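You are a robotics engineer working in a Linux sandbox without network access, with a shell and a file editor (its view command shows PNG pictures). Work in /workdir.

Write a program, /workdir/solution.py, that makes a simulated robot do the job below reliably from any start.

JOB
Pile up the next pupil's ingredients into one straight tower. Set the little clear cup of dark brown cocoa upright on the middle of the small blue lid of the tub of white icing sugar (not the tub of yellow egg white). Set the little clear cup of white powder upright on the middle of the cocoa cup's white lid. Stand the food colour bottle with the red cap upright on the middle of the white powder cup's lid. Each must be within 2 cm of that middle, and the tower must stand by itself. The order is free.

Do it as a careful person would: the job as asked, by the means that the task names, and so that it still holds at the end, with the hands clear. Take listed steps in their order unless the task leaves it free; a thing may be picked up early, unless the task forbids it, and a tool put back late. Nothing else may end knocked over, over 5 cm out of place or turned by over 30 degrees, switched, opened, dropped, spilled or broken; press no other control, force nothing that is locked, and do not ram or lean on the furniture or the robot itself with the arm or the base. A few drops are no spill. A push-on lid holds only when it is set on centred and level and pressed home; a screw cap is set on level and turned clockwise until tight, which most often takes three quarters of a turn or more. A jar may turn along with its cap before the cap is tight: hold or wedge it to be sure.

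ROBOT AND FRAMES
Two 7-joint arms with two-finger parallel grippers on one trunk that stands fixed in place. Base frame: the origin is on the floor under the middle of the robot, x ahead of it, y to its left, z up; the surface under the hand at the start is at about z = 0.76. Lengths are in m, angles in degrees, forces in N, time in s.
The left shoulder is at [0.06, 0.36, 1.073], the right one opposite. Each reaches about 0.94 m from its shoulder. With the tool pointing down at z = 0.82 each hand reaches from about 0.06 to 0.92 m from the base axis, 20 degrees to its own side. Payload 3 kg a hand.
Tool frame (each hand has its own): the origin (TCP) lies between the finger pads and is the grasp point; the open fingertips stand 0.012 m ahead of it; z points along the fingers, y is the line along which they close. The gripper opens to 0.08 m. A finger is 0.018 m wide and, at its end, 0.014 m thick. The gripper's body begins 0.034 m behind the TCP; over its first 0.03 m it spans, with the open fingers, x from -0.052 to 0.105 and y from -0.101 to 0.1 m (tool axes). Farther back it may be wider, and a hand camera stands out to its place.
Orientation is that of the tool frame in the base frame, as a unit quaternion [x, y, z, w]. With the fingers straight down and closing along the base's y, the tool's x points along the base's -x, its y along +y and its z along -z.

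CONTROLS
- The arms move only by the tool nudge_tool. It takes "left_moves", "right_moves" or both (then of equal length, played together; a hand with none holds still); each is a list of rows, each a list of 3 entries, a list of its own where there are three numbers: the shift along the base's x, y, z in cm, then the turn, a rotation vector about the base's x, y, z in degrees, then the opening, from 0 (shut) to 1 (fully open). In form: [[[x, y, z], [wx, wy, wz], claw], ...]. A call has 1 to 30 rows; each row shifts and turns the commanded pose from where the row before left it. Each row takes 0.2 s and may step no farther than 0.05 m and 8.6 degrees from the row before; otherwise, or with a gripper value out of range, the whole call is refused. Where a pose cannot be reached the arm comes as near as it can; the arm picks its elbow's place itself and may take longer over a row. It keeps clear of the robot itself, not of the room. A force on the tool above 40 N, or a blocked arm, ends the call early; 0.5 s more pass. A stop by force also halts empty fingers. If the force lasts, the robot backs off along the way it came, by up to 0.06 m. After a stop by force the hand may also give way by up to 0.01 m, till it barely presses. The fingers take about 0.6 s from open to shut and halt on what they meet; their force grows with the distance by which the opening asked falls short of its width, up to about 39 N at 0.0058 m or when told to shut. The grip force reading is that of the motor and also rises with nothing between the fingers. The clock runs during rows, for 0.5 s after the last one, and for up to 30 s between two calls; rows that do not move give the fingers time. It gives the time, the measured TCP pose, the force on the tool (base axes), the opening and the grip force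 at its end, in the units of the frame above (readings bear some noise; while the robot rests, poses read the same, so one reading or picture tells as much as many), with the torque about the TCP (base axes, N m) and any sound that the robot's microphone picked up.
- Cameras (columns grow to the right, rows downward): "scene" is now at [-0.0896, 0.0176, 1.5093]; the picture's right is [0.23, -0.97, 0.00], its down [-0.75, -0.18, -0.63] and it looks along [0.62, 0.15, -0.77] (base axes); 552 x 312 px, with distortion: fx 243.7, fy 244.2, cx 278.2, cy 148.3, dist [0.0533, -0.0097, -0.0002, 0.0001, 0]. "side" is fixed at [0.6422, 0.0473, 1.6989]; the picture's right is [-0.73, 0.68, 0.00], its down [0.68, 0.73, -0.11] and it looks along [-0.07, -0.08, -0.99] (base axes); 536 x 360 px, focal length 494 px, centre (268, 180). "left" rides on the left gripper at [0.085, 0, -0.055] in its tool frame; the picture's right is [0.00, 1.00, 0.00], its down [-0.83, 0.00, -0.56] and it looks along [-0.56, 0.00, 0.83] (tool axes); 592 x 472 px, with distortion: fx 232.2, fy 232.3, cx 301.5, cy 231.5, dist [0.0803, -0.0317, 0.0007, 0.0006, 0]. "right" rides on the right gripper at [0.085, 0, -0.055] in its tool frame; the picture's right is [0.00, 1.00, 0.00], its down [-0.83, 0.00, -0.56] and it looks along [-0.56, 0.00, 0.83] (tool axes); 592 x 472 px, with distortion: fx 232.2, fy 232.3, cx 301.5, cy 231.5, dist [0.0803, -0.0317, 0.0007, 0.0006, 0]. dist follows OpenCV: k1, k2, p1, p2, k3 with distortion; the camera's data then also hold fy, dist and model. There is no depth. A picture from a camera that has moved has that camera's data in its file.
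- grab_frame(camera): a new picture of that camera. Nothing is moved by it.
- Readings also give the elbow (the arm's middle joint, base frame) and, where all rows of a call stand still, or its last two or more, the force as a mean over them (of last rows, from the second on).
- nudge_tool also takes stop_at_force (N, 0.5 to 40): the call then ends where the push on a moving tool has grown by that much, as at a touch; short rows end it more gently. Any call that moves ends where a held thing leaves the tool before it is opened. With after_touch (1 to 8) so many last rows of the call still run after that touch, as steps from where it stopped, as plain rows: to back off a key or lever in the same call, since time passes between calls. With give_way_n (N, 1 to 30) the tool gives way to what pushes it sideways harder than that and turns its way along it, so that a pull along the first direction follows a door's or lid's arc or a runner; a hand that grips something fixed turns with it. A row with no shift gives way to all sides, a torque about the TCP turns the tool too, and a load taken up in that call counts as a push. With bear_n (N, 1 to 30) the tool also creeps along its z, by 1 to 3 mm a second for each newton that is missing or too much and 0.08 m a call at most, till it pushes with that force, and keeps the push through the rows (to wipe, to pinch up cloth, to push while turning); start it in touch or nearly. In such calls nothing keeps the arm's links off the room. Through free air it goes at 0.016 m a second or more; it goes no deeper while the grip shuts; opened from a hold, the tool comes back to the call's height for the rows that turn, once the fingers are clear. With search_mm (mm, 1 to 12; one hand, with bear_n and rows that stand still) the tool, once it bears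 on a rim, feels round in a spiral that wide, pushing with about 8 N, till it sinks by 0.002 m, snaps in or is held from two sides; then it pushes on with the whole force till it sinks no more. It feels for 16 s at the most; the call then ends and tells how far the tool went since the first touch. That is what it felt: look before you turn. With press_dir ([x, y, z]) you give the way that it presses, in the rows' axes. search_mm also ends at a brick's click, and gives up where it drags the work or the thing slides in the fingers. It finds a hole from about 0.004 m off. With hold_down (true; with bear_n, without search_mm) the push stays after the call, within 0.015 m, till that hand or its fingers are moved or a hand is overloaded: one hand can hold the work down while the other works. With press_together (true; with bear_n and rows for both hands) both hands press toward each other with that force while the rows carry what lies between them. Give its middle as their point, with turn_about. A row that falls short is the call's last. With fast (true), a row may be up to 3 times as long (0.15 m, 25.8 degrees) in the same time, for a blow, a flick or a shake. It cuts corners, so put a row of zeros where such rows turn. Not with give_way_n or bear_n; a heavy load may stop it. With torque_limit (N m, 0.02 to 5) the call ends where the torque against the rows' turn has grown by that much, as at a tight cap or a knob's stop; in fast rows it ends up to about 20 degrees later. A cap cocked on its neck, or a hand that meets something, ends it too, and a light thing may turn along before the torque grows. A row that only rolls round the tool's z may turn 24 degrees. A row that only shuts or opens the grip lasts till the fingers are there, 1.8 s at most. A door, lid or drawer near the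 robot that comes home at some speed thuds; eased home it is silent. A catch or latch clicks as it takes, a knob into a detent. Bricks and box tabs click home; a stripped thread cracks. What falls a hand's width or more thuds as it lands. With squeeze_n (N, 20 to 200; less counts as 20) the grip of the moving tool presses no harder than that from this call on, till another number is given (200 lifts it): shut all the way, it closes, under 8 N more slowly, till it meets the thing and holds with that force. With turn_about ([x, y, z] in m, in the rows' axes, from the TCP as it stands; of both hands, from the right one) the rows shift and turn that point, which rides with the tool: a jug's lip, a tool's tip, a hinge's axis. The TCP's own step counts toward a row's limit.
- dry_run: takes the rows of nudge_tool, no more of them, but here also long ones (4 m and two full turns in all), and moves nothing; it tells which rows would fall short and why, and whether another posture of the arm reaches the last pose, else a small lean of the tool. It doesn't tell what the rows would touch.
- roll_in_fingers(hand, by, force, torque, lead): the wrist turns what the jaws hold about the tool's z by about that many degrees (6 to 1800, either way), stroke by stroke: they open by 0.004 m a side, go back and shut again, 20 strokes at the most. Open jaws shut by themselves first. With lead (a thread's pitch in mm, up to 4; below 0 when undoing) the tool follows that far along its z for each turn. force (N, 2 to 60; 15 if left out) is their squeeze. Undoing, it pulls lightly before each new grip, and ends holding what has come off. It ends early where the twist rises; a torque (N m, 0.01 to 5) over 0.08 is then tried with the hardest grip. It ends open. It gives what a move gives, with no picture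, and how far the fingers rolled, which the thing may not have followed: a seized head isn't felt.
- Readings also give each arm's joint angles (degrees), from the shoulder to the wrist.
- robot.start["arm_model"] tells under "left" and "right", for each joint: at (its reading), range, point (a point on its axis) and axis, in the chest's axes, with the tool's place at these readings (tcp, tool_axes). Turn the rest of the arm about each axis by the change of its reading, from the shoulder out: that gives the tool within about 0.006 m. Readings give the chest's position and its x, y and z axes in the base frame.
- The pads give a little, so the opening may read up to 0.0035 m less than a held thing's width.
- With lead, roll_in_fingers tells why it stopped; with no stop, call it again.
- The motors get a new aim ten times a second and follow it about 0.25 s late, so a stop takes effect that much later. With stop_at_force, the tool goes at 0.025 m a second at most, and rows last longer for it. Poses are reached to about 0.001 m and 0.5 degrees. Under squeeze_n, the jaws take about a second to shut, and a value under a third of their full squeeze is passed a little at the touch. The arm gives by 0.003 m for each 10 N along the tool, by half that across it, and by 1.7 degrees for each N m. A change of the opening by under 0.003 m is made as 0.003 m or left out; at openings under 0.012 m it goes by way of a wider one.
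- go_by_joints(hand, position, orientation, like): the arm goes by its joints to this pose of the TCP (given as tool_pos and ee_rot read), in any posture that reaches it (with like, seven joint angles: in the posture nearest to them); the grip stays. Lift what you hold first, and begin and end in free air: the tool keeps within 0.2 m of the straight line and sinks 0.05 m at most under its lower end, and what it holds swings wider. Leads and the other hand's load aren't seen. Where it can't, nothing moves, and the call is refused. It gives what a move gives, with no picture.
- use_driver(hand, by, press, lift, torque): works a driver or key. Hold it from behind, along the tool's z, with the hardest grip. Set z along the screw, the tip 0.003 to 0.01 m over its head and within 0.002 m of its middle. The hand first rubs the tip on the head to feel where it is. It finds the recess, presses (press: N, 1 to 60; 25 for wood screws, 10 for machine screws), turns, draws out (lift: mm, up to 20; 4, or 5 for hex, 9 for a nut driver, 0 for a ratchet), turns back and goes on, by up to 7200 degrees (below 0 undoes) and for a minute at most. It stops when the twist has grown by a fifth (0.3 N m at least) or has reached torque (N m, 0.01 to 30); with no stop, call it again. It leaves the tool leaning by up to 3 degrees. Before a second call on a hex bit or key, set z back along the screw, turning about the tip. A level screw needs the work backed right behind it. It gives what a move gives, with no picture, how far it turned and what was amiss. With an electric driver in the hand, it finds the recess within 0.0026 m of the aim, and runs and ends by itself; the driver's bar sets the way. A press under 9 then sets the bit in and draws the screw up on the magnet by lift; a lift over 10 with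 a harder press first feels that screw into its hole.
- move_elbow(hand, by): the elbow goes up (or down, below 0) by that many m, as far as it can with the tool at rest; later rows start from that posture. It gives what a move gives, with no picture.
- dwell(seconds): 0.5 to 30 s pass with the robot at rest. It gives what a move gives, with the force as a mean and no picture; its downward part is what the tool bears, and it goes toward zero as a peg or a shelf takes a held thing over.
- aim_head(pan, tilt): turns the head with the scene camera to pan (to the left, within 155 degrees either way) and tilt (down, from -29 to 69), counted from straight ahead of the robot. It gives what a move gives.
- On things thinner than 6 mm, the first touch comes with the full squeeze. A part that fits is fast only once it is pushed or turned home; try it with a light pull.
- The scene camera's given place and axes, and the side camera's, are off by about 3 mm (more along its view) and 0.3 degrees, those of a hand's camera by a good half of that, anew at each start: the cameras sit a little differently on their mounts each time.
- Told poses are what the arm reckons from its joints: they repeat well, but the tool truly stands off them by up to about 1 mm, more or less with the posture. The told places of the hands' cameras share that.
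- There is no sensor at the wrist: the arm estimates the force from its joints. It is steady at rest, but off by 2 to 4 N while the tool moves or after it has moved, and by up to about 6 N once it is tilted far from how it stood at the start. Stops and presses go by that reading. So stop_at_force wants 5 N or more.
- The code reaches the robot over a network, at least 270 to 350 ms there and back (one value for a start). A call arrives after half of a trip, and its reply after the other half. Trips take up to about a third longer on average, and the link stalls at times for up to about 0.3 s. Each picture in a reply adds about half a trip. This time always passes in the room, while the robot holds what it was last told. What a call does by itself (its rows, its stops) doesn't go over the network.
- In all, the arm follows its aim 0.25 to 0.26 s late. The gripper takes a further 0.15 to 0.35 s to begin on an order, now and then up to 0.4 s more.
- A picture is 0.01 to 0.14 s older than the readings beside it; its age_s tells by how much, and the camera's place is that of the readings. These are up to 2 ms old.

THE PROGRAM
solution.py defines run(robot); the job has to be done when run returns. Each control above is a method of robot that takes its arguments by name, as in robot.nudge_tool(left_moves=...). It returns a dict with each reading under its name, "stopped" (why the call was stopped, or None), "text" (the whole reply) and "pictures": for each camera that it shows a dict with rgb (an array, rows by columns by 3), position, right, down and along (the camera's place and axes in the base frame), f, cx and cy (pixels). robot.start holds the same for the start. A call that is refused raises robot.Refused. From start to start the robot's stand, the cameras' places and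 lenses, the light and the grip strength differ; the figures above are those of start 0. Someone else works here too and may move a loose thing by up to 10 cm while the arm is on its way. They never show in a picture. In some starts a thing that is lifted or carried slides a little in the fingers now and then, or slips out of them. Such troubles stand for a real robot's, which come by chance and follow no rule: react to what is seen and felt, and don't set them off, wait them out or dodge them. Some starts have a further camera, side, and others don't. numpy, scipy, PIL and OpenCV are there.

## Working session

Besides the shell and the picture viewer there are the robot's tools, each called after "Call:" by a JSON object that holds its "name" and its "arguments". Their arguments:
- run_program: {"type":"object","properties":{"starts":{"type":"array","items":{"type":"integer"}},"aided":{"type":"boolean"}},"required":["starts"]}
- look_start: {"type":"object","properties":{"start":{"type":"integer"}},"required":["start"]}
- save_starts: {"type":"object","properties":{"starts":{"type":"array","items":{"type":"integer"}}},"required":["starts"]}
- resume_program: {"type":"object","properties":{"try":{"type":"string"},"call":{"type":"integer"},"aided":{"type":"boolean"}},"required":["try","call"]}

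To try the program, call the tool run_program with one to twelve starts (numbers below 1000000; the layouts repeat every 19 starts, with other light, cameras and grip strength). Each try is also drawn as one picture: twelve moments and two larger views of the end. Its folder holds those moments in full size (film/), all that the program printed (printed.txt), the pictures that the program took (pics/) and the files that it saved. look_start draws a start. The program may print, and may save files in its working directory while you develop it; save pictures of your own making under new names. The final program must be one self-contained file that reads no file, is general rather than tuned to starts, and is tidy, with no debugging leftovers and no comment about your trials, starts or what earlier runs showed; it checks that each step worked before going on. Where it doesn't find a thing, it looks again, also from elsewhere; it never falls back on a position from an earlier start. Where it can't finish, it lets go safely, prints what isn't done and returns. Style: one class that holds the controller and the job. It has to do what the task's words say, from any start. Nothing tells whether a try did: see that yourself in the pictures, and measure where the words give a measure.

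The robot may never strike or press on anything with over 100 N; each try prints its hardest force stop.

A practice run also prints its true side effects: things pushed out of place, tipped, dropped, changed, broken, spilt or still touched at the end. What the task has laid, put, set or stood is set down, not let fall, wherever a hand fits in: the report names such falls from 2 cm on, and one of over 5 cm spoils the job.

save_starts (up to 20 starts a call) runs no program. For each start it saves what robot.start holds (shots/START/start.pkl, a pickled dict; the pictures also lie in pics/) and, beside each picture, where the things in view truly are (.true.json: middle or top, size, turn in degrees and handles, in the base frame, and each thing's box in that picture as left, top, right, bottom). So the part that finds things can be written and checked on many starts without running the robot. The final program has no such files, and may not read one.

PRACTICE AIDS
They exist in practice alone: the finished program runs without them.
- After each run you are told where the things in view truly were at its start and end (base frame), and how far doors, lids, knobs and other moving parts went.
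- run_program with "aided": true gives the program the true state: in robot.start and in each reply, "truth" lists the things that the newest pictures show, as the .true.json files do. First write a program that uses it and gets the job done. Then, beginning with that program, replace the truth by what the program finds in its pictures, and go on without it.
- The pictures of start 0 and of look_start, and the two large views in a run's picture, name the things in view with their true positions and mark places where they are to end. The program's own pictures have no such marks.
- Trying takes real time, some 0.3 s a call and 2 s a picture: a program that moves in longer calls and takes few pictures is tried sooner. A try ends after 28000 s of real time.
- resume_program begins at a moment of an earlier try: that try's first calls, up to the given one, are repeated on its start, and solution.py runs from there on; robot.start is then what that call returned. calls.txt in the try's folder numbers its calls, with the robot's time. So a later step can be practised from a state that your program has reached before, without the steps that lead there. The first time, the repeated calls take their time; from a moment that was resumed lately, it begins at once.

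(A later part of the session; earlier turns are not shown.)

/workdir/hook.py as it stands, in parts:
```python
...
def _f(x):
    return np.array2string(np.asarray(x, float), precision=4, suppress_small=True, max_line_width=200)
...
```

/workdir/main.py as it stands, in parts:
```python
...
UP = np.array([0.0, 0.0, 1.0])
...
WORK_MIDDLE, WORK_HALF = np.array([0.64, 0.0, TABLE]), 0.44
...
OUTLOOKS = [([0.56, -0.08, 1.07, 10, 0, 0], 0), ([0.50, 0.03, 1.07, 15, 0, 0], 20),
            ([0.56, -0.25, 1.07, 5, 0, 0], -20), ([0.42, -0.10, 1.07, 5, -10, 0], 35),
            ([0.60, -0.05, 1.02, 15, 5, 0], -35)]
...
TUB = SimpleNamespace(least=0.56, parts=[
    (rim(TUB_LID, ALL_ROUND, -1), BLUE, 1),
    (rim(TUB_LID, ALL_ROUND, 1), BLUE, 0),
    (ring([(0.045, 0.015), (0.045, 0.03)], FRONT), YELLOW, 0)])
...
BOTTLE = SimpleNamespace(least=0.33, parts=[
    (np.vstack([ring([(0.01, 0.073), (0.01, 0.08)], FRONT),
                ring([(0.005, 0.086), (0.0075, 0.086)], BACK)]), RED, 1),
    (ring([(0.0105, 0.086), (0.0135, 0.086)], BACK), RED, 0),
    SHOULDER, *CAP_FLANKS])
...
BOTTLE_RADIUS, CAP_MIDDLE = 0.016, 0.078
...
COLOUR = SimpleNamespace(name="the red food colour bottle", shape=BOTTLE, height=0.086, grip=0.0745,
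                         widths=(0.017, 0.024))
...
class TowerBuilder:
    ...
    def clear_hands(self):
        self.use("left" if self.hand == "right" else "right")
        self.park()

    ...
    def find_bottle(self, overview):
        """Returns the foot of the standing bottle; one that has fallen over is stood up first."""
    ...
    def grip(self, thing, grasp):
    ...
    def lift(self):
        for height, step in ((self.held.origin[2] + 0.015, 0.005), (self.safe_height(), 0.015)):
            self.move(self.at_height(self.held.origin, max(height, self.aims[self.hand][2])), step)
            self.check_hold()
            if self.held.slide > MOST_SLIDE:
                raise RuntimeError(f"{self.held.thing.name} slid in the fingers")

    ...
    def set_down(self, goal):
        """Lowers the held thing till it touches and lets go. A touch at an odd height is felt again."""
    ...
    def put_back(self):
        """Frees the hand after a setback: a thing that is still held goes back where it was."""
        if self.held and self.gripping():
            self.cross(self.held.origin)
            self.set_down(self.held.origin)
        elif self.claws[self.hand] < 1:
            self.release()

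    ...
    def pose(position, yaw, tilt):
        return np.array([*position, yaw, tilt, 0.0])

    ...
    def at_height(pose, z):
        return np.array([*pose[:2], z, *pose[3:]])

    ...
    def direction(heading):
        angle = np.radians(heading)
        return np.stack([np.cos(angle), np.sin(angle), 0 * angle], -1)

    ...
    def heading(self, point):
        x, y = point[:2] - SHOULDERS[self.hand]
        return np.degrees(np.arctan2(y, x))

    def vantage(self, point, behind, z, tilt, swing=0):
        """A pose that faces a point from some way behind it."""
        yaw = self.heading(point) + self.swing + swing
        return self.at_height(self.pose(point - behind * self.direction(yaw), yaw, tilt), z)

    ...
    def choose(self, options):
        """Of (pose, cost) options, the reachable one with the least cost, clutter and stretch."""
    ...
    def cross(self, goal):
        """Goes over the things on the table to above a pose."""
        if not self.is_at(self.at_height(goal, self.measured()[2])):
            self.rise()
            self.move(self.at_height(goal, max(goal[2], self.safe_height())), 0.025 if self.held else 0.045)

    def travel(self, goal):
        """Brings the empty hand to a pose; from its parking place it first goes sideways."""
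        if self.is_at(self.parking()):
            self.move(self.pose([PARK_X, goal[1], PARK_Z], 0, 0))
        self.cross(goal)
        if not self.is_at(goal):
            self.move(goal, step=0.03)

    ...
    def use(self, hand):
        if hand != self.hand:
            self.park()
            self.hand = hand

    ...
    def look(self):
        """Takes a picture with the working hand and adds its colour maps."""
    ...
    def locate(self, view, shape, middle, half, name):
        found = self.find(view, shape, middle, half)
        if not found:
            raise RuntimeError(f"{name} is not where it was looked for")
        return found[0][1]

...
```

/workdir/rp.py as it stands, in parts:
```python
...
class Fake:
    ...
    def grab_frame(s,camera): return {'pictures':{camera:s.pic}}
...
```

View /workdir/v/m.png

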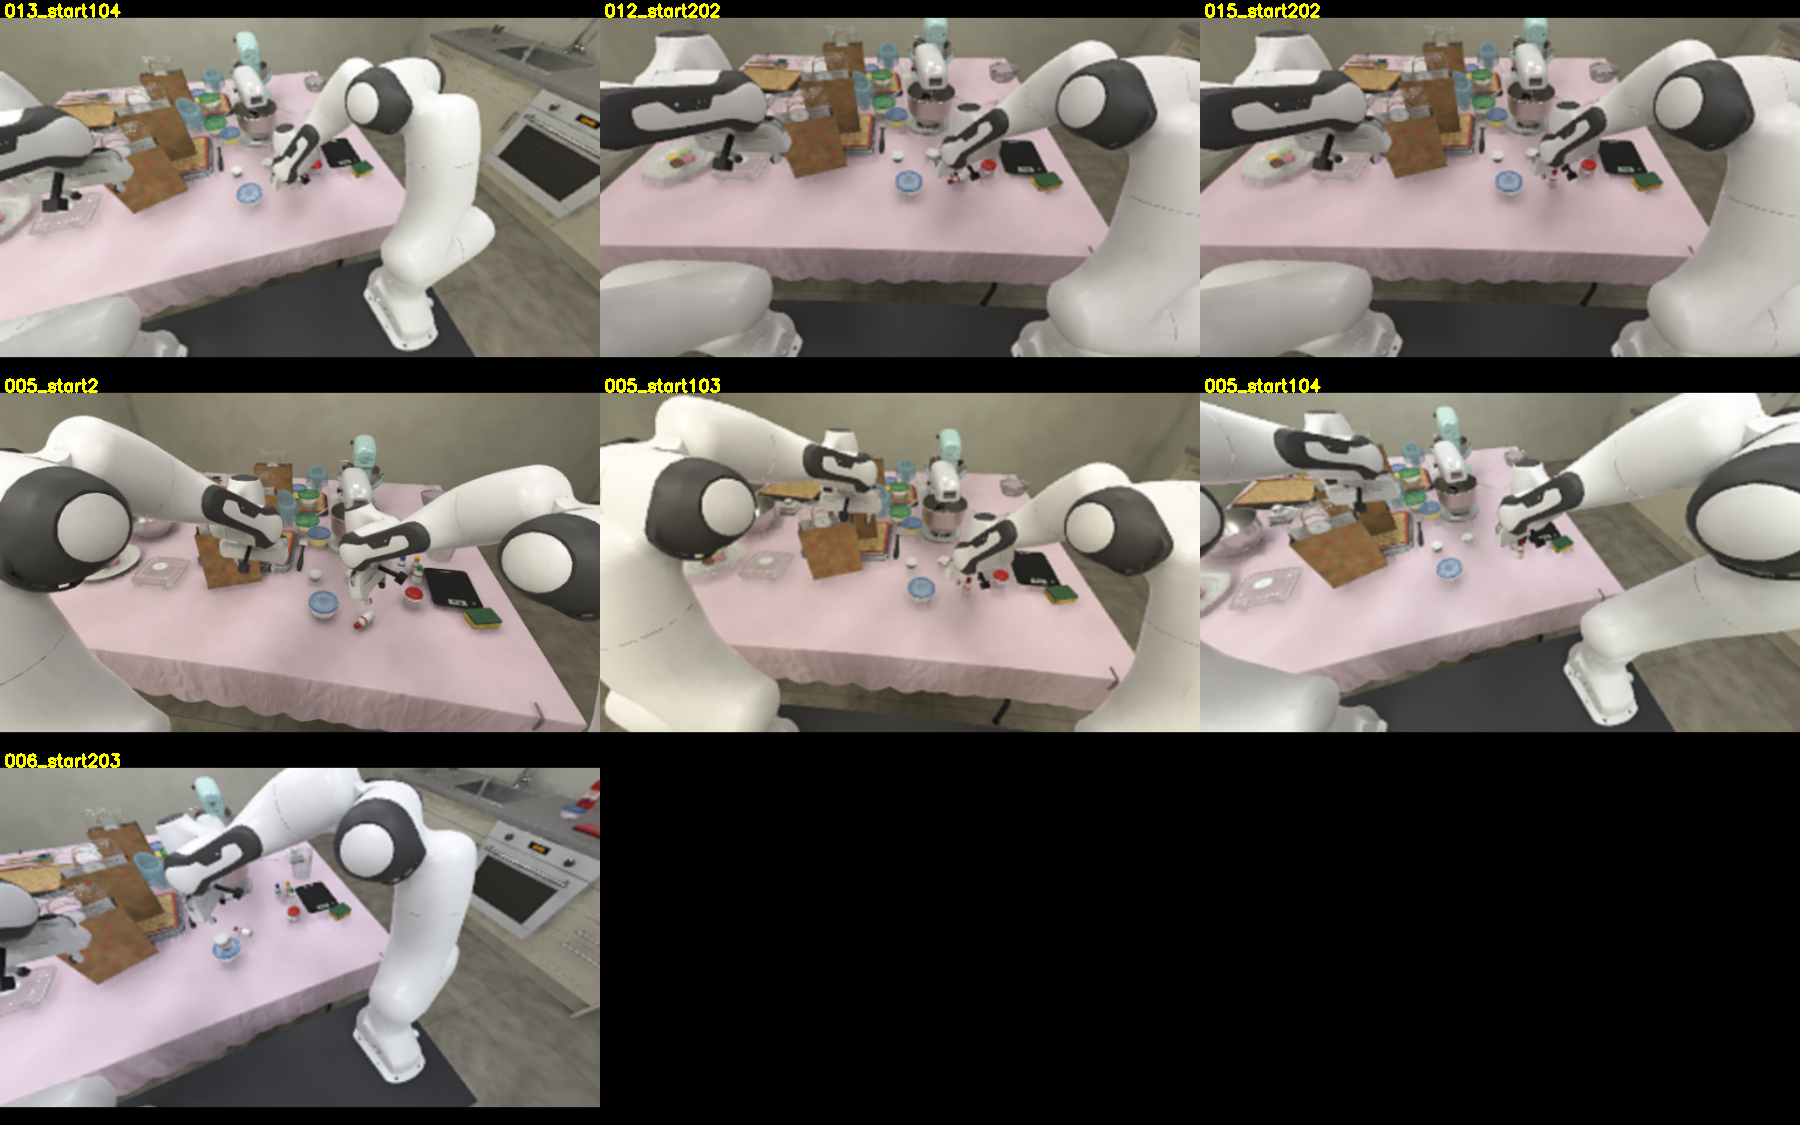

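```bash
cd /workdir && cat > exp6.py <<'E'

def _truth(b):
    r = b.robot.grab_frame(camera="scene")
    for t in r.get("truth", []):
        if t["name"] == "red food colour bottle":
            return f"{t['centre']} tilt {t['tilt']} yaw {t['yaw']}"

def _prologue(b):
    b.clear_hands()
    import os
    seed = int(abs(b.readings["chest position"][0] * 1e6) + abs(b.robot.start["right_tool_pos"][0] * 1e4)) % 1000
    rng = np.random.default_rng(seed)
    for k in range(5):
        try:
            b.put_back()
            b.views = []
            b.use("right")
            b.travel(np.array(OUTLOOKS[0][0], float))
            ov = b.look()
            b.tub = b.locate(ov, TUB, WORK_MIDDLE, WORK_HALF, "tub")
            foot = b.find_bottle(ov)
            print("standing at", _f(foot), _truth(b))
            if k == 4:
                break
            b.use("right")
            b.travel(b.vantage(foot, 0.06, foot[2] + 0.22, 10))
            foot = b.locate(b.look(), BOTTLE, foot, 0.024, "bottle")
            grasp = b.choose([(b.pose(foot + CAP_MIDDLE * UP, b.heading(foot) + t, 55), abs(t) / 10) for t in (0, -20, 20)])
            b.travel(b.at_height(grasp, grasp[2] + 0.05))
            b.grip(COLOUR, grasp)
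            b.lift()
            for _ in range(10):
                h = rng.uniform(-180, 180)
                mid = b.tub + np.array([0.0, -0.18, 0.018]) + [*rng.uniform(-0.03, 0.02, 2), 0]
                cap = mid + 0.035 * b.direction(h)
                try:
                    goal = b.choose([(b.pose(cap, h, -35), 0)])
                    break
                except RuntimeError:
                    print("cannot lay at", _f(cap), round(h))
            b.cross(goal)
            b.set_down(goal)
            print("laid at", _f(cap), round(h), _truth(b))
        except (RuntimeError, b.robot.Refused) as e:
            print("trouble", e)
    b.build = lambda: None
E
cat main.py hook.py exp6.py > solution.py
```

```text
(no output)
```

Call:
{"name": "run_program", "arguments": {"starts": [200,201,202,206], "aided": true}}

```text
start 200: the program ran to its end; ended at 422 s after 190 calls; force stops 0; side effects: none; picture: runs/017_start200/film.png
truly, at the start (base frame, m): cocoa portion cup middle [0.8, 0.1, 0.774], turned -90.0 degrees; small blue lid middle [0.62, 0.05, 0.818], turned -90.0 degrees; cream of tartar portion cup middle [0.82, -0.05, 0.774], turned -90.0 degrees; white lid middle [0.8, 0.1, 0.789], turned -90.0 degrees; red food colour bottle middle [0.65, -0.12, 0.801], turned -90.0 degrees; white lid middle [0.82, -0.05, 0.789], turned -90.0 degrees; lid middle [0.65, -0.12, 0.838], turned -90.0 degrees; dial middle [0.72, -0.27, 0.808], turned to 0.0 degrees (shut 0.0, open 355.0); kitchen timer middle [0.72, -0.27, 0.777], turned -100.0 degrees; lid middle [0.84, -0.305, 0.838], turned -82.0 degrees; icing sugar tub middle [0.62, 0.05, 0.788], turned -90.0 degrees; green food colour bottle middle [0.84, -0.305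, 0.801], turned -82.0 degrees; lid middle [0.9, -0.25, 0.838], turned -74.0 degrees; clamshell lid middle [0.734, 0.425, 1.026], turned to 180.0 degrees (shut 0.0, open 180.0); lid middle [0.9, -0.305, 0.838], turned -66.0 degrees; blue food colour bottle middle [0.9, -0.25, 0.801], turned -74.0 degrees
truly, at the end (base frame, m): cocoa portion cup middle [0.8, 0.1, 0.774], turned -90.0 degrees; small blue lid middle [0.625, 0.079, 0.818], turned -91.0 degrees; cream of tartar portion cup middle [0.82, -0.05, 0.774], turned -90.0 degrees; white lid middle [0.8, 0.1, 0.789], turned -90.0 degrees; red food colour bottle middle [0.561, -0.049, 0.801], turned -66.0 degrees; white lid middle [0.82, -0.05, 0.789], turned -90.0 degrees; lid middle [0.561, -0.049, 0.838], turned -66.0 degrees; icing sugar tub middle [0.625, 0.079, 0.788], turned -91.0 degrees; dial middle [0.72, -0.27, 0.808], turned to 0.0 degrees (shut 0.0, open 355.0); kitchen timer middle [0.72, -0.27, 0.777], turned -100.0 degrees; clamshell lid middle [0.734, 0.425, 1.026], turned to 180.0 degrees (shut 0.0, open 180.0); lid middle [0.84, -0.305, 0.838], turned -82.0 degrees; green food colour bottle middle [0.84, -0.305, 0.801], turned -82.0 degrees; lid middle [0.9, -0.25, 0.838], turned -74.0 degrees; paper gift bag middle [0.74, 0.431, 0.894]; blue food colour bottle middle [0.9, -0.25, 0.801], turned -74.0 degrees
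truly, parts that move: dial turns from 0 (shut) to 355 (open) degrees: 0 at the start, 0 to 0 on the way, 0 at the end; clamshell lid turns from 0 (shut) to 180 (open) degrees: 180 at the start, 180 to 180 on the way, 180 at the end
standing at [ 0.6504 -0.1217  0.76  ] [0.65, -0.12, 0.801] tilt 0 yaw -90.0
laid at [ 0.6295 -0.0963  0.778 ] 38 [0.603, -0.12, 0.776] tilt 91 yaw -49.0
Standing up the red food colour bottle: it lies on its side.
standing at [ 0.56 -0.05  0.76] [0.56, -0.049, 0.801] tilt 0 yaw -69.0
laid at [ 0.5971 -0.1303  0.778 ] 173 [0.632, -0.135, 0.776] tilt 90 yaw 82.0
Standing up the red food colour bottle: it lies on its side.
standing at [ 0.56 -0.1   0.76] [0.559, -0.1, 0.801] tilt 0 yaw -72.0
laid at [ 0.612  -0.1371  0.778 ] -143 [0.642, -0.114, 0.776] tilt 90 yaw 124.0
Standing up the red food colour bottle: it lies on its side.
standing at [ 0.56 -0.15  0.76] [0.56, -0.148, 0.801] tilt 0 yaw -72.0
laid at [ 0.632  -0.0657  0.778 ] 86 [0.631, -0.102, 0.776] tilt 90 yaw -5.0
Standing up the red food colour bottle: it lies on its side.
standing at [ 0.56 -0.05  0.76] [0.561, -0.049, 0.801] tilt 0 yaw -66.0

start 201: the program ran to its end; ended at 317 s after 149 calls; force stops 0; side effects: colour red tipped; colour red was dropped, not set down; picture: runs/017_start201/film.png
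truly, at the start (base frame, m): cocoa portion cup middle [0.75, 0.1, 0.774], turned -90.0 degrees; small blue lid middle [0.57, 0.05, 0.818], turned -90.0 degrees; cream of tartar portion cup middle [0.77, -0.05, 0.774], turned -90.0 degrees; white lid middle [0.75, 0.1, 0.789], turned -90.0 degrees; red food colour bottle middle [0.6, -0.12, 0.801], turned -90.0 degrees; white lid middle [0.77, -0.05, 0.789], turned -90.0 degrees; clamshell lid middle [0.684, 0.425, 1.026], turned to 180.0 degrees (shut 0.0, open 180.0); paper gift bag middle [0.69, 0.431, 0.894]; piping template sheet middle [0.707, 0.434, 0.897], its own corners [[0.672, 0.517, 0.76], [0.739, 0.35, 0.76], [0.731, 0.347, 1.036], [0.663, 0.514, 1.036]], 15% lying open; lid middle [0.6, -0.12, 0.838], turned -90.0 degrees; dial middle [0.67, -0.27, 0.808], turned to 0.0 degrees (shut 0.0, open 355.0); icing sugar tub middle [0.57, 0.05, 0.788], turned -90.0 degrees; paper gift bag middle [0.901, 0.391, 0.937]; kitchen timer middle [0.67, -0.27, 0.777], turned -100.0 degrees; lid middle [0.79, -0.305, 0.838], turned -82.0 degrees; green food colour bottle middle [0.79, -0.305, 0.801], turned -82.0 degrees
truly, at the end (base frame, m): cocoa portion cup middle [0.75, 0.1, 0.774], turned -90.0 degrees; small blue lid middle [0.565, 0.058, 0.818], turned -91.0 degrees; cream of tartar portion cup middle [0.77, -0.05, 0.774], turned -90.0 degrees; white lid middle [0.75, 0.1, 0.789], turned -90.0 degrees; red food colour bottle middle [0.57, -0.073, 0.776], turned -107.0 degrees; white lid middle [0.77, -0.05, 0.789], turned -90.0 degrees; lid middle [0.535, -0.062, 0.776], turned -107.0 degrees; icing sugar tub middle [0.565, 0.058, 0.788], turned -91.0 degrees; dial middle [0.67, -0.27, 0.808], turned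 to 0.0 degrees (shut 0.0, open 355.0); kitchen timer middle [0.67, -0.27, 0.777], turned -100.0 degrees; clamshell lid middle [0.684, 0.425, 1.026], turned to 180.0 degrees (shut 0.0, open 180.0); lid middle [0.79, -0.305, 0.838], turned -82.0 degrees; green food colour bottle middle [0.79, -0.305, 0.801], turned -82.0 degrees; lid middle [0.85, -0.25, 0.838], turned -74.0 degrees; paper gift bag middle [0.69, 0.431, 0.894]; piping template sheet middle [0.707, 0.434, 0.897], its own corners [[0.672, 0.517, 0.76], [0.739, 0.35, 0.76], [0.731, 0.347, 1.036], [0.663, 0.514, 1.036]], 15% lying open
truly, parts that move: clamshell lid turns from 0 (shut) to 180 (open) degrees: 180 at the start, 180 to 180 on the way, 180 at the end; dial turns from 0 (shut) to 355 (open) degrees: 0 at the start, 0 to 0 on the way, 0 at the end; kitchen scale tare button slides from 0 (shut) to 2 (open) mm: -0 at the start, -0 to -0 on the way, -0 at the end
standing at [ 0.6004 -0.121   0.76  ] [0.6, -0.12, 0.801] tilt 0 yaw -90.0
laid at [ 0.6175 -0.0926  0.778 ] 32 [0.586, -0.111, 0.776] tilt 90 yaw -58.0
Standing up the red food colour bottle: it lies on its side.
standing at [ 0.52 -0.1   0.76] [0.524, -0.098, 0.801] tilt 0 yaw -109.0
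laid at [ 0.5558 -0.1064  0.778 ] 87 [0.553, -0.141, 0.776] tilt 90 yaw -3.0
Standing up the red food colour bottle: it lies on its side.
trouble stopped in row 5 (right hand): the held thing left the tool; the commanded pose is now the measured one
Standing up the red food colour bottle: it lies on its side.
standing at [ 0.52 -0.05  0.76] [0.529, -0.044, 0.801] tilt 0 yaw -84.0
laid at [ 0.5482 -0.1154  0.778 ] 179 [0.583, -0.115, 0.776] tilt 90 yaw 88.0
Standing up the red food colour bottle: it lies on its side.
trouble stopped in row 11 (right hand): the held thing left the tool; the commanded pose is now the measured one

start 202: the program ran to its end; ended at 409 s after 191 calls; force stops 0; side effects: none; picture: runs/017_start202/film.png
truly, at the start (base frame, m): cocoa portion cup middle [0.75, 0.05, 0.774], turned -90.0 degrees; small blue lid middle [0.57, 0.0, 0.818], turned -90.0 degrees; cream of tartar portion cup middle [0.77, -0.1, 0.774], turned -90.0 degrees; white lid middle [0.75, 0.05, 0.789], turned -90.0 degrees; red food colour bottle middle [0.6, -0.17, 0.801], turned -90.0 degrees; white lid middle [0.77, -0.1, 0.789], turned -90.0 degrees; clamshell lid middle [0.684, 0.375, 1.026], turned to 180.0 degrees (shut 0.0, open 180.0); paper gift bag middle [0.69, 0.381, 0.894]; piping template sheet middle [0.707, 0.384, 0.897], its own corners [[0.672, 0.467, 0.76], [0.739, 0.3, 0.76], [0.731, 0.297, 1.036], [0.663, 0.464, 1.036]], 15% lying open; dial middle [0.67, -0.32, 0.808], turned to 0.0 degrees (shut 0.0, open 355.0); lid middle [0.6, -0.17, 0.838], turned -90.0 degrees; kitchen timer middle [0.67, -0.32, 0.777], turned -100.0 degrees; lid middle [0.79, -0.355, 0.838], turned -82.0 degrees; paper gift bag middle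 [0.901, 0.341, 0.937]; piping template sheet middle [0.918, 0.343, 0.938], its own corners [[0.896, 0.43, 0.801], [0.939, 0.255, 0.801], [0.93, 0.253, 1.076], [0.886, 0.428, 1.076]], 15% lying open; green food colour bottle middle [0.79, -0.355, 0.801], turned -82.0 degrees
truly, at the end (base frame, m): cocoa portion cup middle [0.75, 0.05, 0.774], turned -90.0 degrees; small blue lid middle [0.57, 0.0, 0.818], turned -90.0 degrees; cream of tartar portion cup middle [0.77, -0.1, 0.774], turned -90.0 degrees; white lid middle [0.75, 0.05, 0.789], turned -90.0 degrees; red food colour bottle middle [0.521, -0.101, 0.801], turned -79.0 degrees; white lid middle [0.77, -0.1, 0.789], turned -90.0 degrees; lid middle [0.521, -0.101, 0.838], turned -79.0 degrees; icing sugar tub middle [0.57, 0.0, 0.788], turned -90.0 degrees; dial middle [0.67, -0.32, 0.808], turned to 0.0 degrees (shut 0.0, open 355.0); kitchen timer middle [0.67, -0.32, 0.777], turned -100.0 degrees; clamshell lid middle [0.684, 0.375, 1.026], turned to 180.0 degrees (shut 0.0, open 180.0); paper gift bag middle [0.69, 0.381, 0.894]; piping template sheet middle [0.707, 0.384, 0.897], its own corners [[0.672, 0.467, 0.76], [0.739, 0.3, 0.76], [0.731, 0.297, 1.036], [0.663, 0.464, 1.036]], 15% lying open; lid middle [0.79, -0.355, 0.838], turned -82.0 degrees; green food colour bottle middle [0.79, -0.355, 0.801], turned -82.0 degrees; lid middle [0.85, -0.3, 0.838], turned -74.0 degrees
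truly, parts that move: clamshell lid turns from 0 (shut) to 180 (open) degrees: 180 at the start, 180 to 180 on the way, 180 at the end; dial turns from 0 (shut) to 355 (open) degrees: 0 at the start, 0 to 0 on the way, 0 at the end; kitchen scale tare button slides from 0 (shut) to 2 (open) mm: -0 at the start, -0 to -0 on the way, -0 at the end
standing at [ 0.6003 -0.1706  0.76  ] [0.6, -0.17, 0.801] tilt 0 yaw -90.0
laid at [ 0.5336 -0.1599  0.778 ] 171 [0.571, -0.163, 0.776] tilt 90 yaw 82.0
Standing up the red food colour bottle: it lies on its side.
standing at [ 0.52 -0.1   0.76] [0.519, -0.1, 0.801] tilt 0 yaw -76.0
laid at [ 0.5367 -0.1585  0.778 ] 108 [0.548, -0.191, 0.776] tilt 91 yaw 18.0
Standing up the red food colour bottle: it lies on its side.
standing at [ 0.52 -0.1   0.76] [0.522, -0.101, 0.801] tilt 0 yaw -72.0
laid at [ 0.5499 -0.2082  0.778 ] -76 [0.541, -0.173, 0.776] tilt 90 yaw -165.0
Standing up the red food colour bottle: it lies on its side.
standing at [ 0.56 -0.25  0.76] [0.563, -0.252, 0.801] tilt 0 yaw -95.0
laid at [ 0.6004 -0.1939  0.778 ] 0 [0.565, -0.194, 0.776] tilt 90 yaw -90.0
Standing up the red food colour bottle: it lies on its side.
standing at [ 0.52 -0.1   0.76] [0.521, -0.101, 0.801] tilt 0 yaw -79.0

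start 206: the program ran to its end; ended at 436 s after 194 calls; force stops 0; side effects: none; picture: runs/017_start206/film.png
truly, at the start (base frame, m): cocoa portion cup middle [0.75, 0.1, 0.774], turned -90.0 degrees; small blue lid middle [0.57, 0.05, 0.818], turned -90.0 degrees; cream of tartar portion cup middle [0.77, -0.05, 0.774], turned -90.0 degrees; white lid middle [0.75, 0.1, 0.789], turned -90.0 degrees; red food colour bottle middle [0.6, -0.12, 0.801], turned -90.0 degrees; white lid middle [0.77, -0.05, 0.789], turned -90.0 degrees; lid middle [0.6, -0.12, 0.838], turned -90.0 degrees; clamshell lid middle [0.684, 0.425, 1.026], turned to 180.0 degrees (shut 0.0, open 180.0); paper gift bag middle [0.69, 0.431, 0.894]; piping template sheet middle [0.707, 0.434, 0.897], its own corners [[0.672, 0.517, 0.76], [0.739, 0.35, 0.76], [0.731, 0.347, 1.036], [0.663, 0.514, 1.036]], 15% lying open; dial middle [0.67, -0.27, 0.808], turned to 0.0 degrees (shut 0.0, open 355.0); kitchen timer middle [0.67, -0.27, 0.777], turned -100.0 degrees; icing sugar tub middle [0.57, 0.05, 0.788], turned -90.0 degrees; paper gift bag middle [0.901, 0.391, 0.937]; lid middle [0.79, -0.305, 0.838], turned -82.0 degrees; green food colour bottle middle [0.79, -0.305, 0.801], turned -82.0 degrees
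truly, at the end (base frame, m): cocoa portion cup middle [0.75, 0.1, 0.774], turned -90.0 degrees; small blue lid middle [0.559, 0.073, 0.818], turned -89.0 degrees; cream of tartar portion cup middle [0.77, -0.05, 0.774], turned -90.0 degrees; white lid middle [0.75, 0.1, 0.789], turned -90.0 degrees; red food colour bottle middle [0.482, -0.1, 0.801], turned -103.0 degrees; white lid middle [0.77, -0.05, 0.789], turned -90.0 degrees; lid middle [0.482, -0.1, 0.838], turned -103.0 degrees; icing sugar tub middle [0.559, 0.073, 0.788], turned -89.0 degrees; dial middle [0.67, -0.27, 0.808], turned to 0.0 degrees (shut 0.0, open 355.0); kitchen timer middle [0.67, -0.27, 0.777], turned -100.0 degrees; clamshell lid middle [0.684, 0.425, 1.026], turned to 180.0 degrees (shut 0.0, open 180.0); paper gift bag middle [0.69, 0.431, 0.894]; piping template sheet middle [0.707, 0.434, 0.897], its own corners [[0.672, 0.517, 0.76], [0.739, 0.35, 0.76], [0.731, 0.347, 1.036], [0.663, 0.514, 1.036]], 15% lying open; lid middle [0.79, -0.305, 0.838], turned -82.0 degrees; green food colour bottle middle [0.79, -0.305, 0.801], turned -82.0 degrees; lid middle [0.85, -0.25, 0.838], turned -74.0 degrees
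truly, parts that move: clamshell lid turns from 0 (shut) to 180 (open) degrees: 180 at the start, 180 to 180 on the way, 180 at the end; dial turns from 0 (shut) to 355 (open) degrees: 0 at the start, 0 to 0 on the way, 0 at the end; kitchen scale tare button slides from 0 (shut) to 2 (open) mm: -0 at the start, -0 to -0 on the way, -0 at the end
standing at [ 0.6023 -0.121   0.76  ] [0.6, -0.12, 0.801] tilt 0 yaw -90.0
laid at [ 0.6059 -0.1013  0.778 ] 24 [0.572, -0.115, 0.776] tilt 90 yaw -67.0
Standing up the red food colour bottle: it lies on its side.
standing at [ 0.52 -0.05  0.76] [0.521, -0.049, 0.801] tilt 0 yaw -101.0
laid at [ 0.5604 -0.1611  0.778 ] -62 [0.544, -0.129, 0.776] tilt 90 yaw -152.0
Standing up the red food colour bottle: it lies on its side.
standing at [ 0.52 -0.2   0.76] [0.523, -0.2, 0.801] tilt 0 yaw -116.0
laid at [ 0.5214 -0.1282  0.778 ] -151 [0.553, -0.11, 0.776] tilt 90 yaw 119.0
Standing up the red food colour bottle: it lies on its side.
standing at [ 0.56 -0.2   0.76] [0.559, -0.2, 0.801] tilt 0 yaw -115.0
laid at [ 0.5262 -0.0807  0.778 ] 123 [0.546, -0.111, 0.776] tilt 90 yaw 33.0
Standing up the red food colour bottle: it lies on its side.
standing at [ 0.48 -0.1   0.76] [0.482, -0.1, 0.801] tilt 0 yaw -103.0
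```

```bash
cd /workdir && for s in 200 201 206; do echo == $s; grep -E "find \S+ TUB|choose|find_lying|RAISED|left the" runs/017_start$s/dev.log | cut -c1-170; done
```

```text
== 200
[12.3] find (0.10s) TUB near [0.64 0.   0.76] 0.44: 0.97 [0.62   0.0477 0.76  ]
[12.3] find_lying (0.58s) 
[16.3] choose (0.00s) [ 0.6501 -0.1214  0.838  22.0154 55.      0.    ]
[34.8] choose (0.00s) [  0.6295  -0.0963   0.778   37.8353 -35.       0.    ]
[73.8] find (0.09s) TUB near [0.64 0.   0.76] 0.44: 0.96 [0.6253 0.0627 0.76  ]
[73.8] find_lying (0.49s) 0.69 [ 0.6305 -0.0965  0.776 ] 42
[76.8] find_lying (0.08s) 0.89 [ 0.6305 -0.098   0.776 ] 41
[76.8] choose (0.00s) [  0.6305  -0.098    0.776   41.     -35.       0.    ]
[80.9] find_lying (0.06s) 0.97 [ 0.63  -0.099  0.776] 41
[94.0] choose (0.02s) [ 0.56   -0.05    0.838  31.7989 55.      0.    ]
[119.3] choose (0.00s) [ 0.561  -0.0504  0.838  31.7146 55.      0.    ]
[135.3] choose (0.00s) [  0.5971  -0.1303   0.778  173.0333 -35.       0.    ]
[170.6] find (0.09s) TUB near [0.64 0.   0.76] 0.44: 0.97 [0.6253 0.0623 0.76  ]
[170.6] find_lying (0.46s) 0.74 [ 0.5945 -0.131   0.776 ] 173
[173.4] find_lying (0.06s) 0.90 [ 0.595  -0.1315  0.776 ] 173
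[173.4] choose (0.00s) [  0.595   -0.1315   0.776  173.     -35.       0.    ]
[180.8] find_lying (0.07s) 0.95 [ 0.599  -0.1295  0.776 ] 173
[193.8] choose (0.02s) [ 0.56   -0.1     0.838  27.4744 55.      0.    ]
[221.4] choose (0.00s) [ 0.56   -0.101   0.838  27.3842 55.      0.    ]
[237.6] choose (0.00s) [   0.612    -0.1371    0.778  -143.4052  -35.        0.    ]
[277.9] find (0.08s) TUB near [0.64 0.   0.76] 0.44: 0.96 [0.6253 0.0623 0.76  ]
[277.9] find_lying (0.49s) 0.78 [ 0.6095 -0.137   0.776 ] 214
[280.9] find_lying (0.07s) 0.91 [ 0.611 -0.137  0.776] 214
[280.9] choose (0.00s) [   0.611   -0.137    0.776 -146.     -35.       0.   ]
[289.0] find_lying (0.06s) 0.97 [ 0.6135 -0.1335  0.776 ] 214
[302.3] choose (0.02s) [ 0.56   -0.15    0.838  22.7824 55.      0.    ]
[330.9] choose (0.00s) [ 0.5607 -0.1496  0.838  22.7927 55.      0.    ]
[346.0] choose (0.00s) [  0.632   -0.0657   0.778   85.9231 -35.       0.    ]
[378.2] find (0.08s) TUB near [0.64 0.   0.76] 0.44: 0.96 [0.6243 0.0763 0.76  ]
[378.2] find_lying (0.48s) 0.70 [ 0.6325 -0.0665  0.776 ] 86
[381.0] find_lying (0.07s) 0.93 [ 0.6335 -0.068   0.776 ] 86
[381.0] choose (0.00s) [  0.6335  -0.068    0.776   86.     -35.       0.    ]
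[386.1] find_lying (0.06s) 0.97 [ 0.635  -0.0685  0.776 ] 85
[399.4] choose (0.02s) [ 0.56   -0.05    0.838  31.7989 55.      0.    ]
== 201
[11.6] find (0.09s) TUB near [0.64 0.   0.76] 0.44: 0.96 [0.5697 0.05   0.76  ]
[11.6] find_lying (0.58s) 
[15.2] choose (0.00s) [ 0.6004 -0.1203  0.838  43.9202 55.      0.    ]
[33.2] choose (0.00s) [  0.6175  -0.0926   0.778   32.3687 -35.       0.    ]
[69.4] find (0.08s) TUB near [0.64 0.   0.76] 0.44: 0.97 [0.5647 0.058  0.76  ]
[69.4] find_lying (0.49s) 0.66 [ 0.617 -0.092  0.776] 32
[72.3] find_lying (0.07s) 0.89 [ 0.6155 -0.093   0.776 ] 32
[72.3] choose (0.00s) [  0.6155  -0.093    0.776   32.     -35.       0.    ]
[76.6] find_lying (0.06s) 0.96 [ 0.6155 -0.0935  0.776 ] 31
[90.0] choose (0.02s) [ 0.52   -0.1     0.838  29.4759 55.      0.    ]
[116.3] choose (0.00s) [ 0.5247 -0.0983  0.838  29.3864 55.      0.    ]
[131.9] choose (0.00s) [  0.5558  -0.1064   0.778   86.5728 -35.       0.    ]
[163.8] find (0.09s) TUB near [0.64 0.   0.76] 0.44: 0.97 [0.5647 0.0587 0.76  ]
[163.8] find_lying (0.46s) 0.86 [ 0.554 -0.105  0.776] 87
[166.7] find_lying (0.07s) 0.91 [ 0.5545 -0.106   0.776 ] 87
[166.7] choose (0.00s) [  0.5545  -0.106    0.776   87.     -35.       0.    ]
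[171.8] find_lying (0.07s) 0.98 [ 0.5545 -0.1065  0.776 ] 87
[193.7] find (0.09s) TUB near [0.64 0.   0.76] 0.44: 0.97 [0.5647 0.0583 0.76  ]
[193.7] find_lying (0.50s) 0.82 [ 0.5555 -0.092   0.776 ] 87
[196.5] find_lying (0.09s) 0.89 [ 0.556  -0.0925  0.776 ] 87
[196.5] choose (0.00s) [  0.556   -0.0925   0.776   87.     -35.       0.    ]
[201.8] find_lying (0.06s) 0.97 [ 0.556 -0.093  0.776] 86
[215.1] choose (0.02s) [ 0.52   -0.05    0.838  33.9765 55.      0.    ]
[240.2] choose (0.00s) [ 0.5297 -0.0433  0.838  33.9902 55.      0.    ]
[255.8] choose (0.00s) [  0.5482  -0.1154   0.778  178.6415 -35.       0.    ]
[291.6] find (0.08s) TUB near [0.64 0.   0.76] 0.44: 0.97 [0.565  0.0587 0.76  ]
[291.6] find_lying (0.48s) 0.84 [ 0.5445 -0.1145  0.776 ] 178
[294.5] find_lying (0.06s) 0.90 [ 0.5455 -0.115   0.776 ] 179
[294.5] choose (0.00s) [  0.5455  -0.115    0.776  179.     -35.       0.    ]
[302.4] find_lying (0.06s) 0.95 [ 0.547  -0.1145  0.776 ] 179
== 206
[11.4] find (0.08s) TUB near [0.64 0.   0.76] 0.44: 0.97 [0.572  0.0497 0.76  ]
[11.4] find_lying (0.52s) 
[14.8] choose (0.00s) [ 0.6017 -0.1206  0.838  43.8427 55.      0.    ]
[33.0] choose (0.00s) [  0.6059  -0.1013   0.778   23.5069 -35.       0.    ]
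[67.8] find (0.08s) TUB near [0.64 0.   0.76] 0.44: 0.97 [0.565  0.0617 0.76  ]
[67.8] find_lying (0.49s) 0.70 [ 0.607 -0.101  0.776] 23
[70.8] find_lying (0.07s) 0.88 [ 0.6065 -0.102   0.776 ] 23
[70.8] choose (0.00s) [  0.6065  -0.102    0.776   23.     -35.       0.    ]
[74.8] find_lying (0.06s) 0.93 [ 0.6055 -0.1025  0.776 ] 23
[89.1] choose (0.02s) [ 0.52   -0.05    0.838  33.9765 55.      0.    ]
[115.2] choose (0.00s) [ 0.5244 -0.049   0.838  33.8095 55.      0.    ]
[131.6] choose (0.00s) [  0.5604  -0.1611   0.778  -62.0173 -35.       0.    ]
[168.8] find (0.10s) TUB near [0.64 0.   0.76] 0.44: 0.96 [0.5653 0.0617 0.76  ]
[168.8] find_lying (0.52s) 0.71 [ 0.563 -0.162  0.776] 298
[171.9] find_lying (0.08s) 0.84 [ 0.5625 -0.162   0.776 ] 297
[171.9] choose (0.00s) [  0.5625  -0.162    0.776  -63.     -35.       0.    ]
[177.9] find_lying (0.06s) 0.91 [ 0.561 -0.161  0.776] 298
[192.5] choose (0.02s) [ 0.52  -0.2    0.838 19.179 55.     0.   ]
[220.4] choose (0.00s) [ 0.5253 -0.1994  0.838  19.0423 55.      0.    ]
[236.7] choose (0.00s) [   0.5214   -0.1282    0.778  -150.7295  -35.        0.    ]
[278.5] find (0.08s) TUB near [0.64 0.   0.76] 0.44: 0.96 [0.5653 0.0617 0.76  ]
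[278.5] find_lying (0.45s) 0.81 [ 0.522  -0.1285  0.776 ] 209
[281.5] find_lying (0.07s) 0.85 [ 0.5215 -0.129   0.776 ] 209
[281.5] choose (0.00s) [   0.5215   -0.129     0.776  -151.      -35.        0.    ]
[290.1] find_lying (0.06s) 0.95 [ 0.523  -0.1275  0.776 ] 210
[304.4] choose (0.02s) [ 0.56   -0.2     0.838  17.7447 55.      0.    ]
[333.9] choose (0.00s) [ 0.5613 -0.2     0.838  17.7015 55.      0.    ]
[350.4] choose (0.00s) [  0.5262  -0.0807   0.778  122.9628 -35.       0.    ]
[388.9] find (0.08s) TUB near [0.64 0.   0.76] 0.44: 0.97 [0.5613 0.0726 0.76  ]
[388.9] find_lying (0.45s) 0.85 [ 0.5265 -0.08    0.776 ] 123
[391.8] find_lying (0.07s) 0.90 [ 0.527 -0.081  0.776] 123
[391.8] choose (0.00s) [  0.527  -0.081   0.776 123.    -35.      0.   ]
[398.0] find_lying (0.07s) 0.96 [ 0.5275 -0.081   0.776 ] 122
[412.1] choose (0.02s) [ 0.48   -0.1     0.838  31.7595 55.      0.    ]
```

View /workdir/runs/017_start201/film.png

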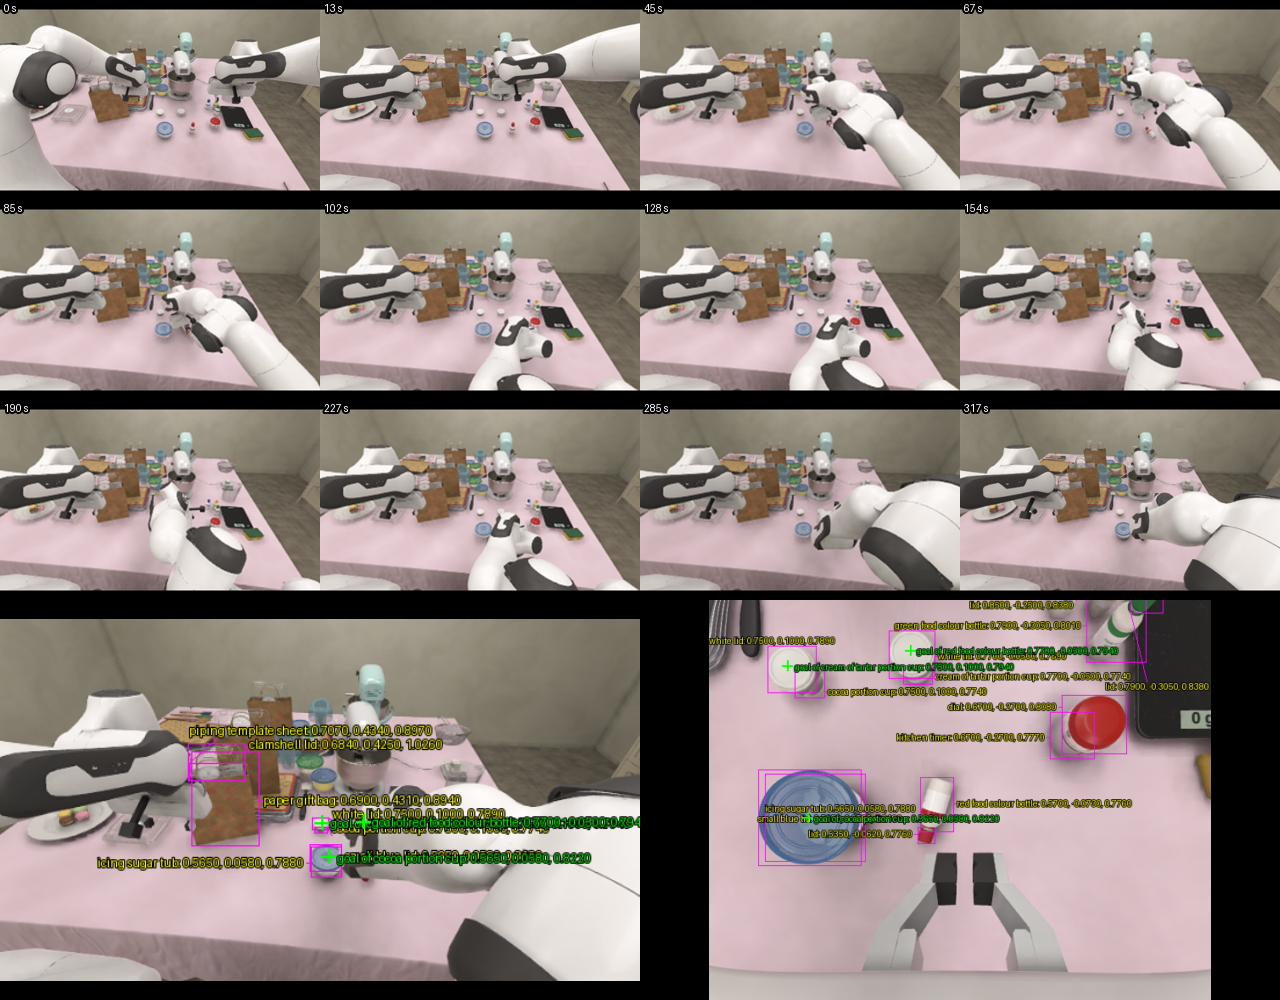

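```bash
cd /workdir && grep -nE -B7 -A2 "stopped in row [0-9]+ \(right hand\): the held" runs/017_start201/dev.log | cut -c1-220; grep -h check_hold runs/017_start20*/dev.log | awk '{print $5,$7,$9}' | tr '\n' ';'
```

```text
99-[171.8] look (0.08s) pic 9 right at [  0.5538  -0.1052   0.8476  86.84   -34.818   -0.0567]
100-[171.8] find_lying (0.07s) 0.98 [ 0.5545 -0.1065  0.776 ] 87
101-[173.5] nudge (0.00s) right n=1 {} -> [  0.5538  -0.1056   0.8472  86.9383 -34.6399  -0.0213] w 0.0795 g 0.0 F [-0.4, 1.4, -0.4] 
102-[177.3] nudge (0.00s) right n=12 {'stop_at_force': 8} -> [  0.5538  -0.1067   0.7789  86.84   -34.818   -0.0567] w 0.0795 g 0.0 F [-0.7, 1.0, -0.5] 
103-[180.6] nudge (0.00s) right n=1 {'squeeze_n': 20} -> [  0.5537  -0.1064   0.779   86.9383 -34.6399  -0.0213] w 0.0192 g 20.5 F [-0.9, 0.8, -0.4] 
104-[182.3] nudge (0.00s) right n=4 {} -> [  0.5539  -0.1062   0.7943  86.9383 -34.6399  -0.0213] w 0.0192 g 20.3 F [-0.9, 1.2, 0.4] 
105-[182.3] check_hold (0.00s) slide 0.0000 w 0.0192 F 20.3
106:[184.2] nudge (0.00s) right n=11 {} -> [  0.5539  -0.1061   0.8655  86.9711 -34.6606  -0.1808] w 0.0006 g 0.1 F [0.4, 1.6, 1.6] stopped in row 5 (right hand): the held thing left
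107-[186.0] nudge (0.00s) right n=5 {} -> [  0.554   -0.106    0.8656  86.9711 -34.6606  -0.1808] w 0.0168 g 0.1 F [-0.2, 2.1, 1.0] 
108-[187.1] nudge (0.00s) right n=1 {} -> [  0.5543  -0.1062   0.8686  86.9711 -34.6606  -0.1808] w 0.0168 g 0.1 F [-1.3, 1.3, 1.6] 
--
174-[302.4] look (0.08s) pic 16 right at [  0.5443  -0.1156   0.8456 179.3184 -34.9156   0.5063]
175-[302.4] find_lying (0.06s) 0.95 [ 0.547  -0.1145  0.776 ] 179
176-[304.2] nudge (0.00s) right n=1 {} -> [  0.5452  -0.115    0.8453 179.4517 -34.9153   0.5483] w 0.0801 g 0.1 F [-1.1, -0.4, -1.3] 
177-[307.8] nudge (0.00s) right n=12 {'stop_at_force': 8} -> [  0.5457  -0.1149   0.7765 179.4517 -34.9153   0.5483] w 0.0801 g 0.2 F [0.1, -0.8, -0.4] 
178-[311.3] nudge (0.00s) right n=1 {'squeeze_n': 20} -> [  0.5457  -0.115    0.7767 179.4517 -34.9153   0.5483] w 0.0189 g 20.5 F [-0.1, -0.4, -0.5] 
179-[312.9] nudge (0.00s) right n=4 {} -> [  0.5456  -0.115    0.792  179.4513 -34.8059   0.5487] w 0.0189 g 20.6 F [0.3, -1.1, -1.9] 
180-[312.9] check_hold (0.00s) slide 0.0000 w 0.0189 F 20.6
181:[316.3] nudge (0.00s) right n=11 {} -> [  0.5454  -0.115    0.9546 179.4513 -34.8059   0.5487] w 0.0090 g 0.0 F [-0.3, -0.4, 0.3] stopped in row 11 (right hand): the held thing lef
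0.0000 0.0192 19.6;0.0000 0.0192 18.8;0.0000 0.0189 19.4;0.0000 0.0189 18.8;0.0000 0.0189 19.6;0.0000 0.0189 19.8;0.0000 0.0189 19.6;0.0000 0.0189 19.8;0.0000 0.0189 19.5;0.0000 0.0189 19.3;0.0000 0.0192 19.6;0.0000 0.0192 19.7;0.0000 0.0192 19.5;0.0000 0.0192 18.8;0.0000 0.0189 19.5;0.0000 0.0189 18.9;0.0000 0.0192 20.1;0.0000 0.0192 20.0;0.0000 0.0192 17.4;0.0000 0.0192 18.1;0.0000 0.0192 20.2;0.0000 0.0192 20.8;0.0000 0.0192 20.3;0.0000 0.0186 18.7;0.0000 0.0186 18.4;0.0000 0.0192 17.3;0.0000 0.0192 17.7;0.0000 0.0189 20.6;0.0000 0.0192 17.6;0.0000 0.0192 17.8;0.0000 0.0189 17.5;0.0000 0.0189 17.7;0.0000 0.0192 17.7;0.0000 0.0192 17.6;0.0000 0.0189 18.1;0.0000 0.0189 18.0;0.0000 0.0192 17.7;0.0000 0.0192 18.0;0.0000 0.0192 17.7;0.0000 0.0192 17.7;0.0000 0.0192 18.0;0.0000 0.0192 18.6;0.0000 0.0189 17.4;0.0000 0.0189 17.9;0.0000 0.0190 18.8;0.0000 0.0190 19.6;0.0000 0.0190 18.5;0.0000 0.0190 18.9;0.0000 0.0194 19.4;0.0000 0.0194 19.1;0.0000 0.0190 19.0;0.0000 0.0190 18.5;0.0000 0.0194 19.3;0.0000 0.0190 19.0;0.0000 0.0190 17.4;0.0000 0.0190 16.6;0.0000 0.0190 19.7;0.0000 0.0190 19.6;0.0000 0.0190 21.0;0.0000 0.0190 20.0;
```

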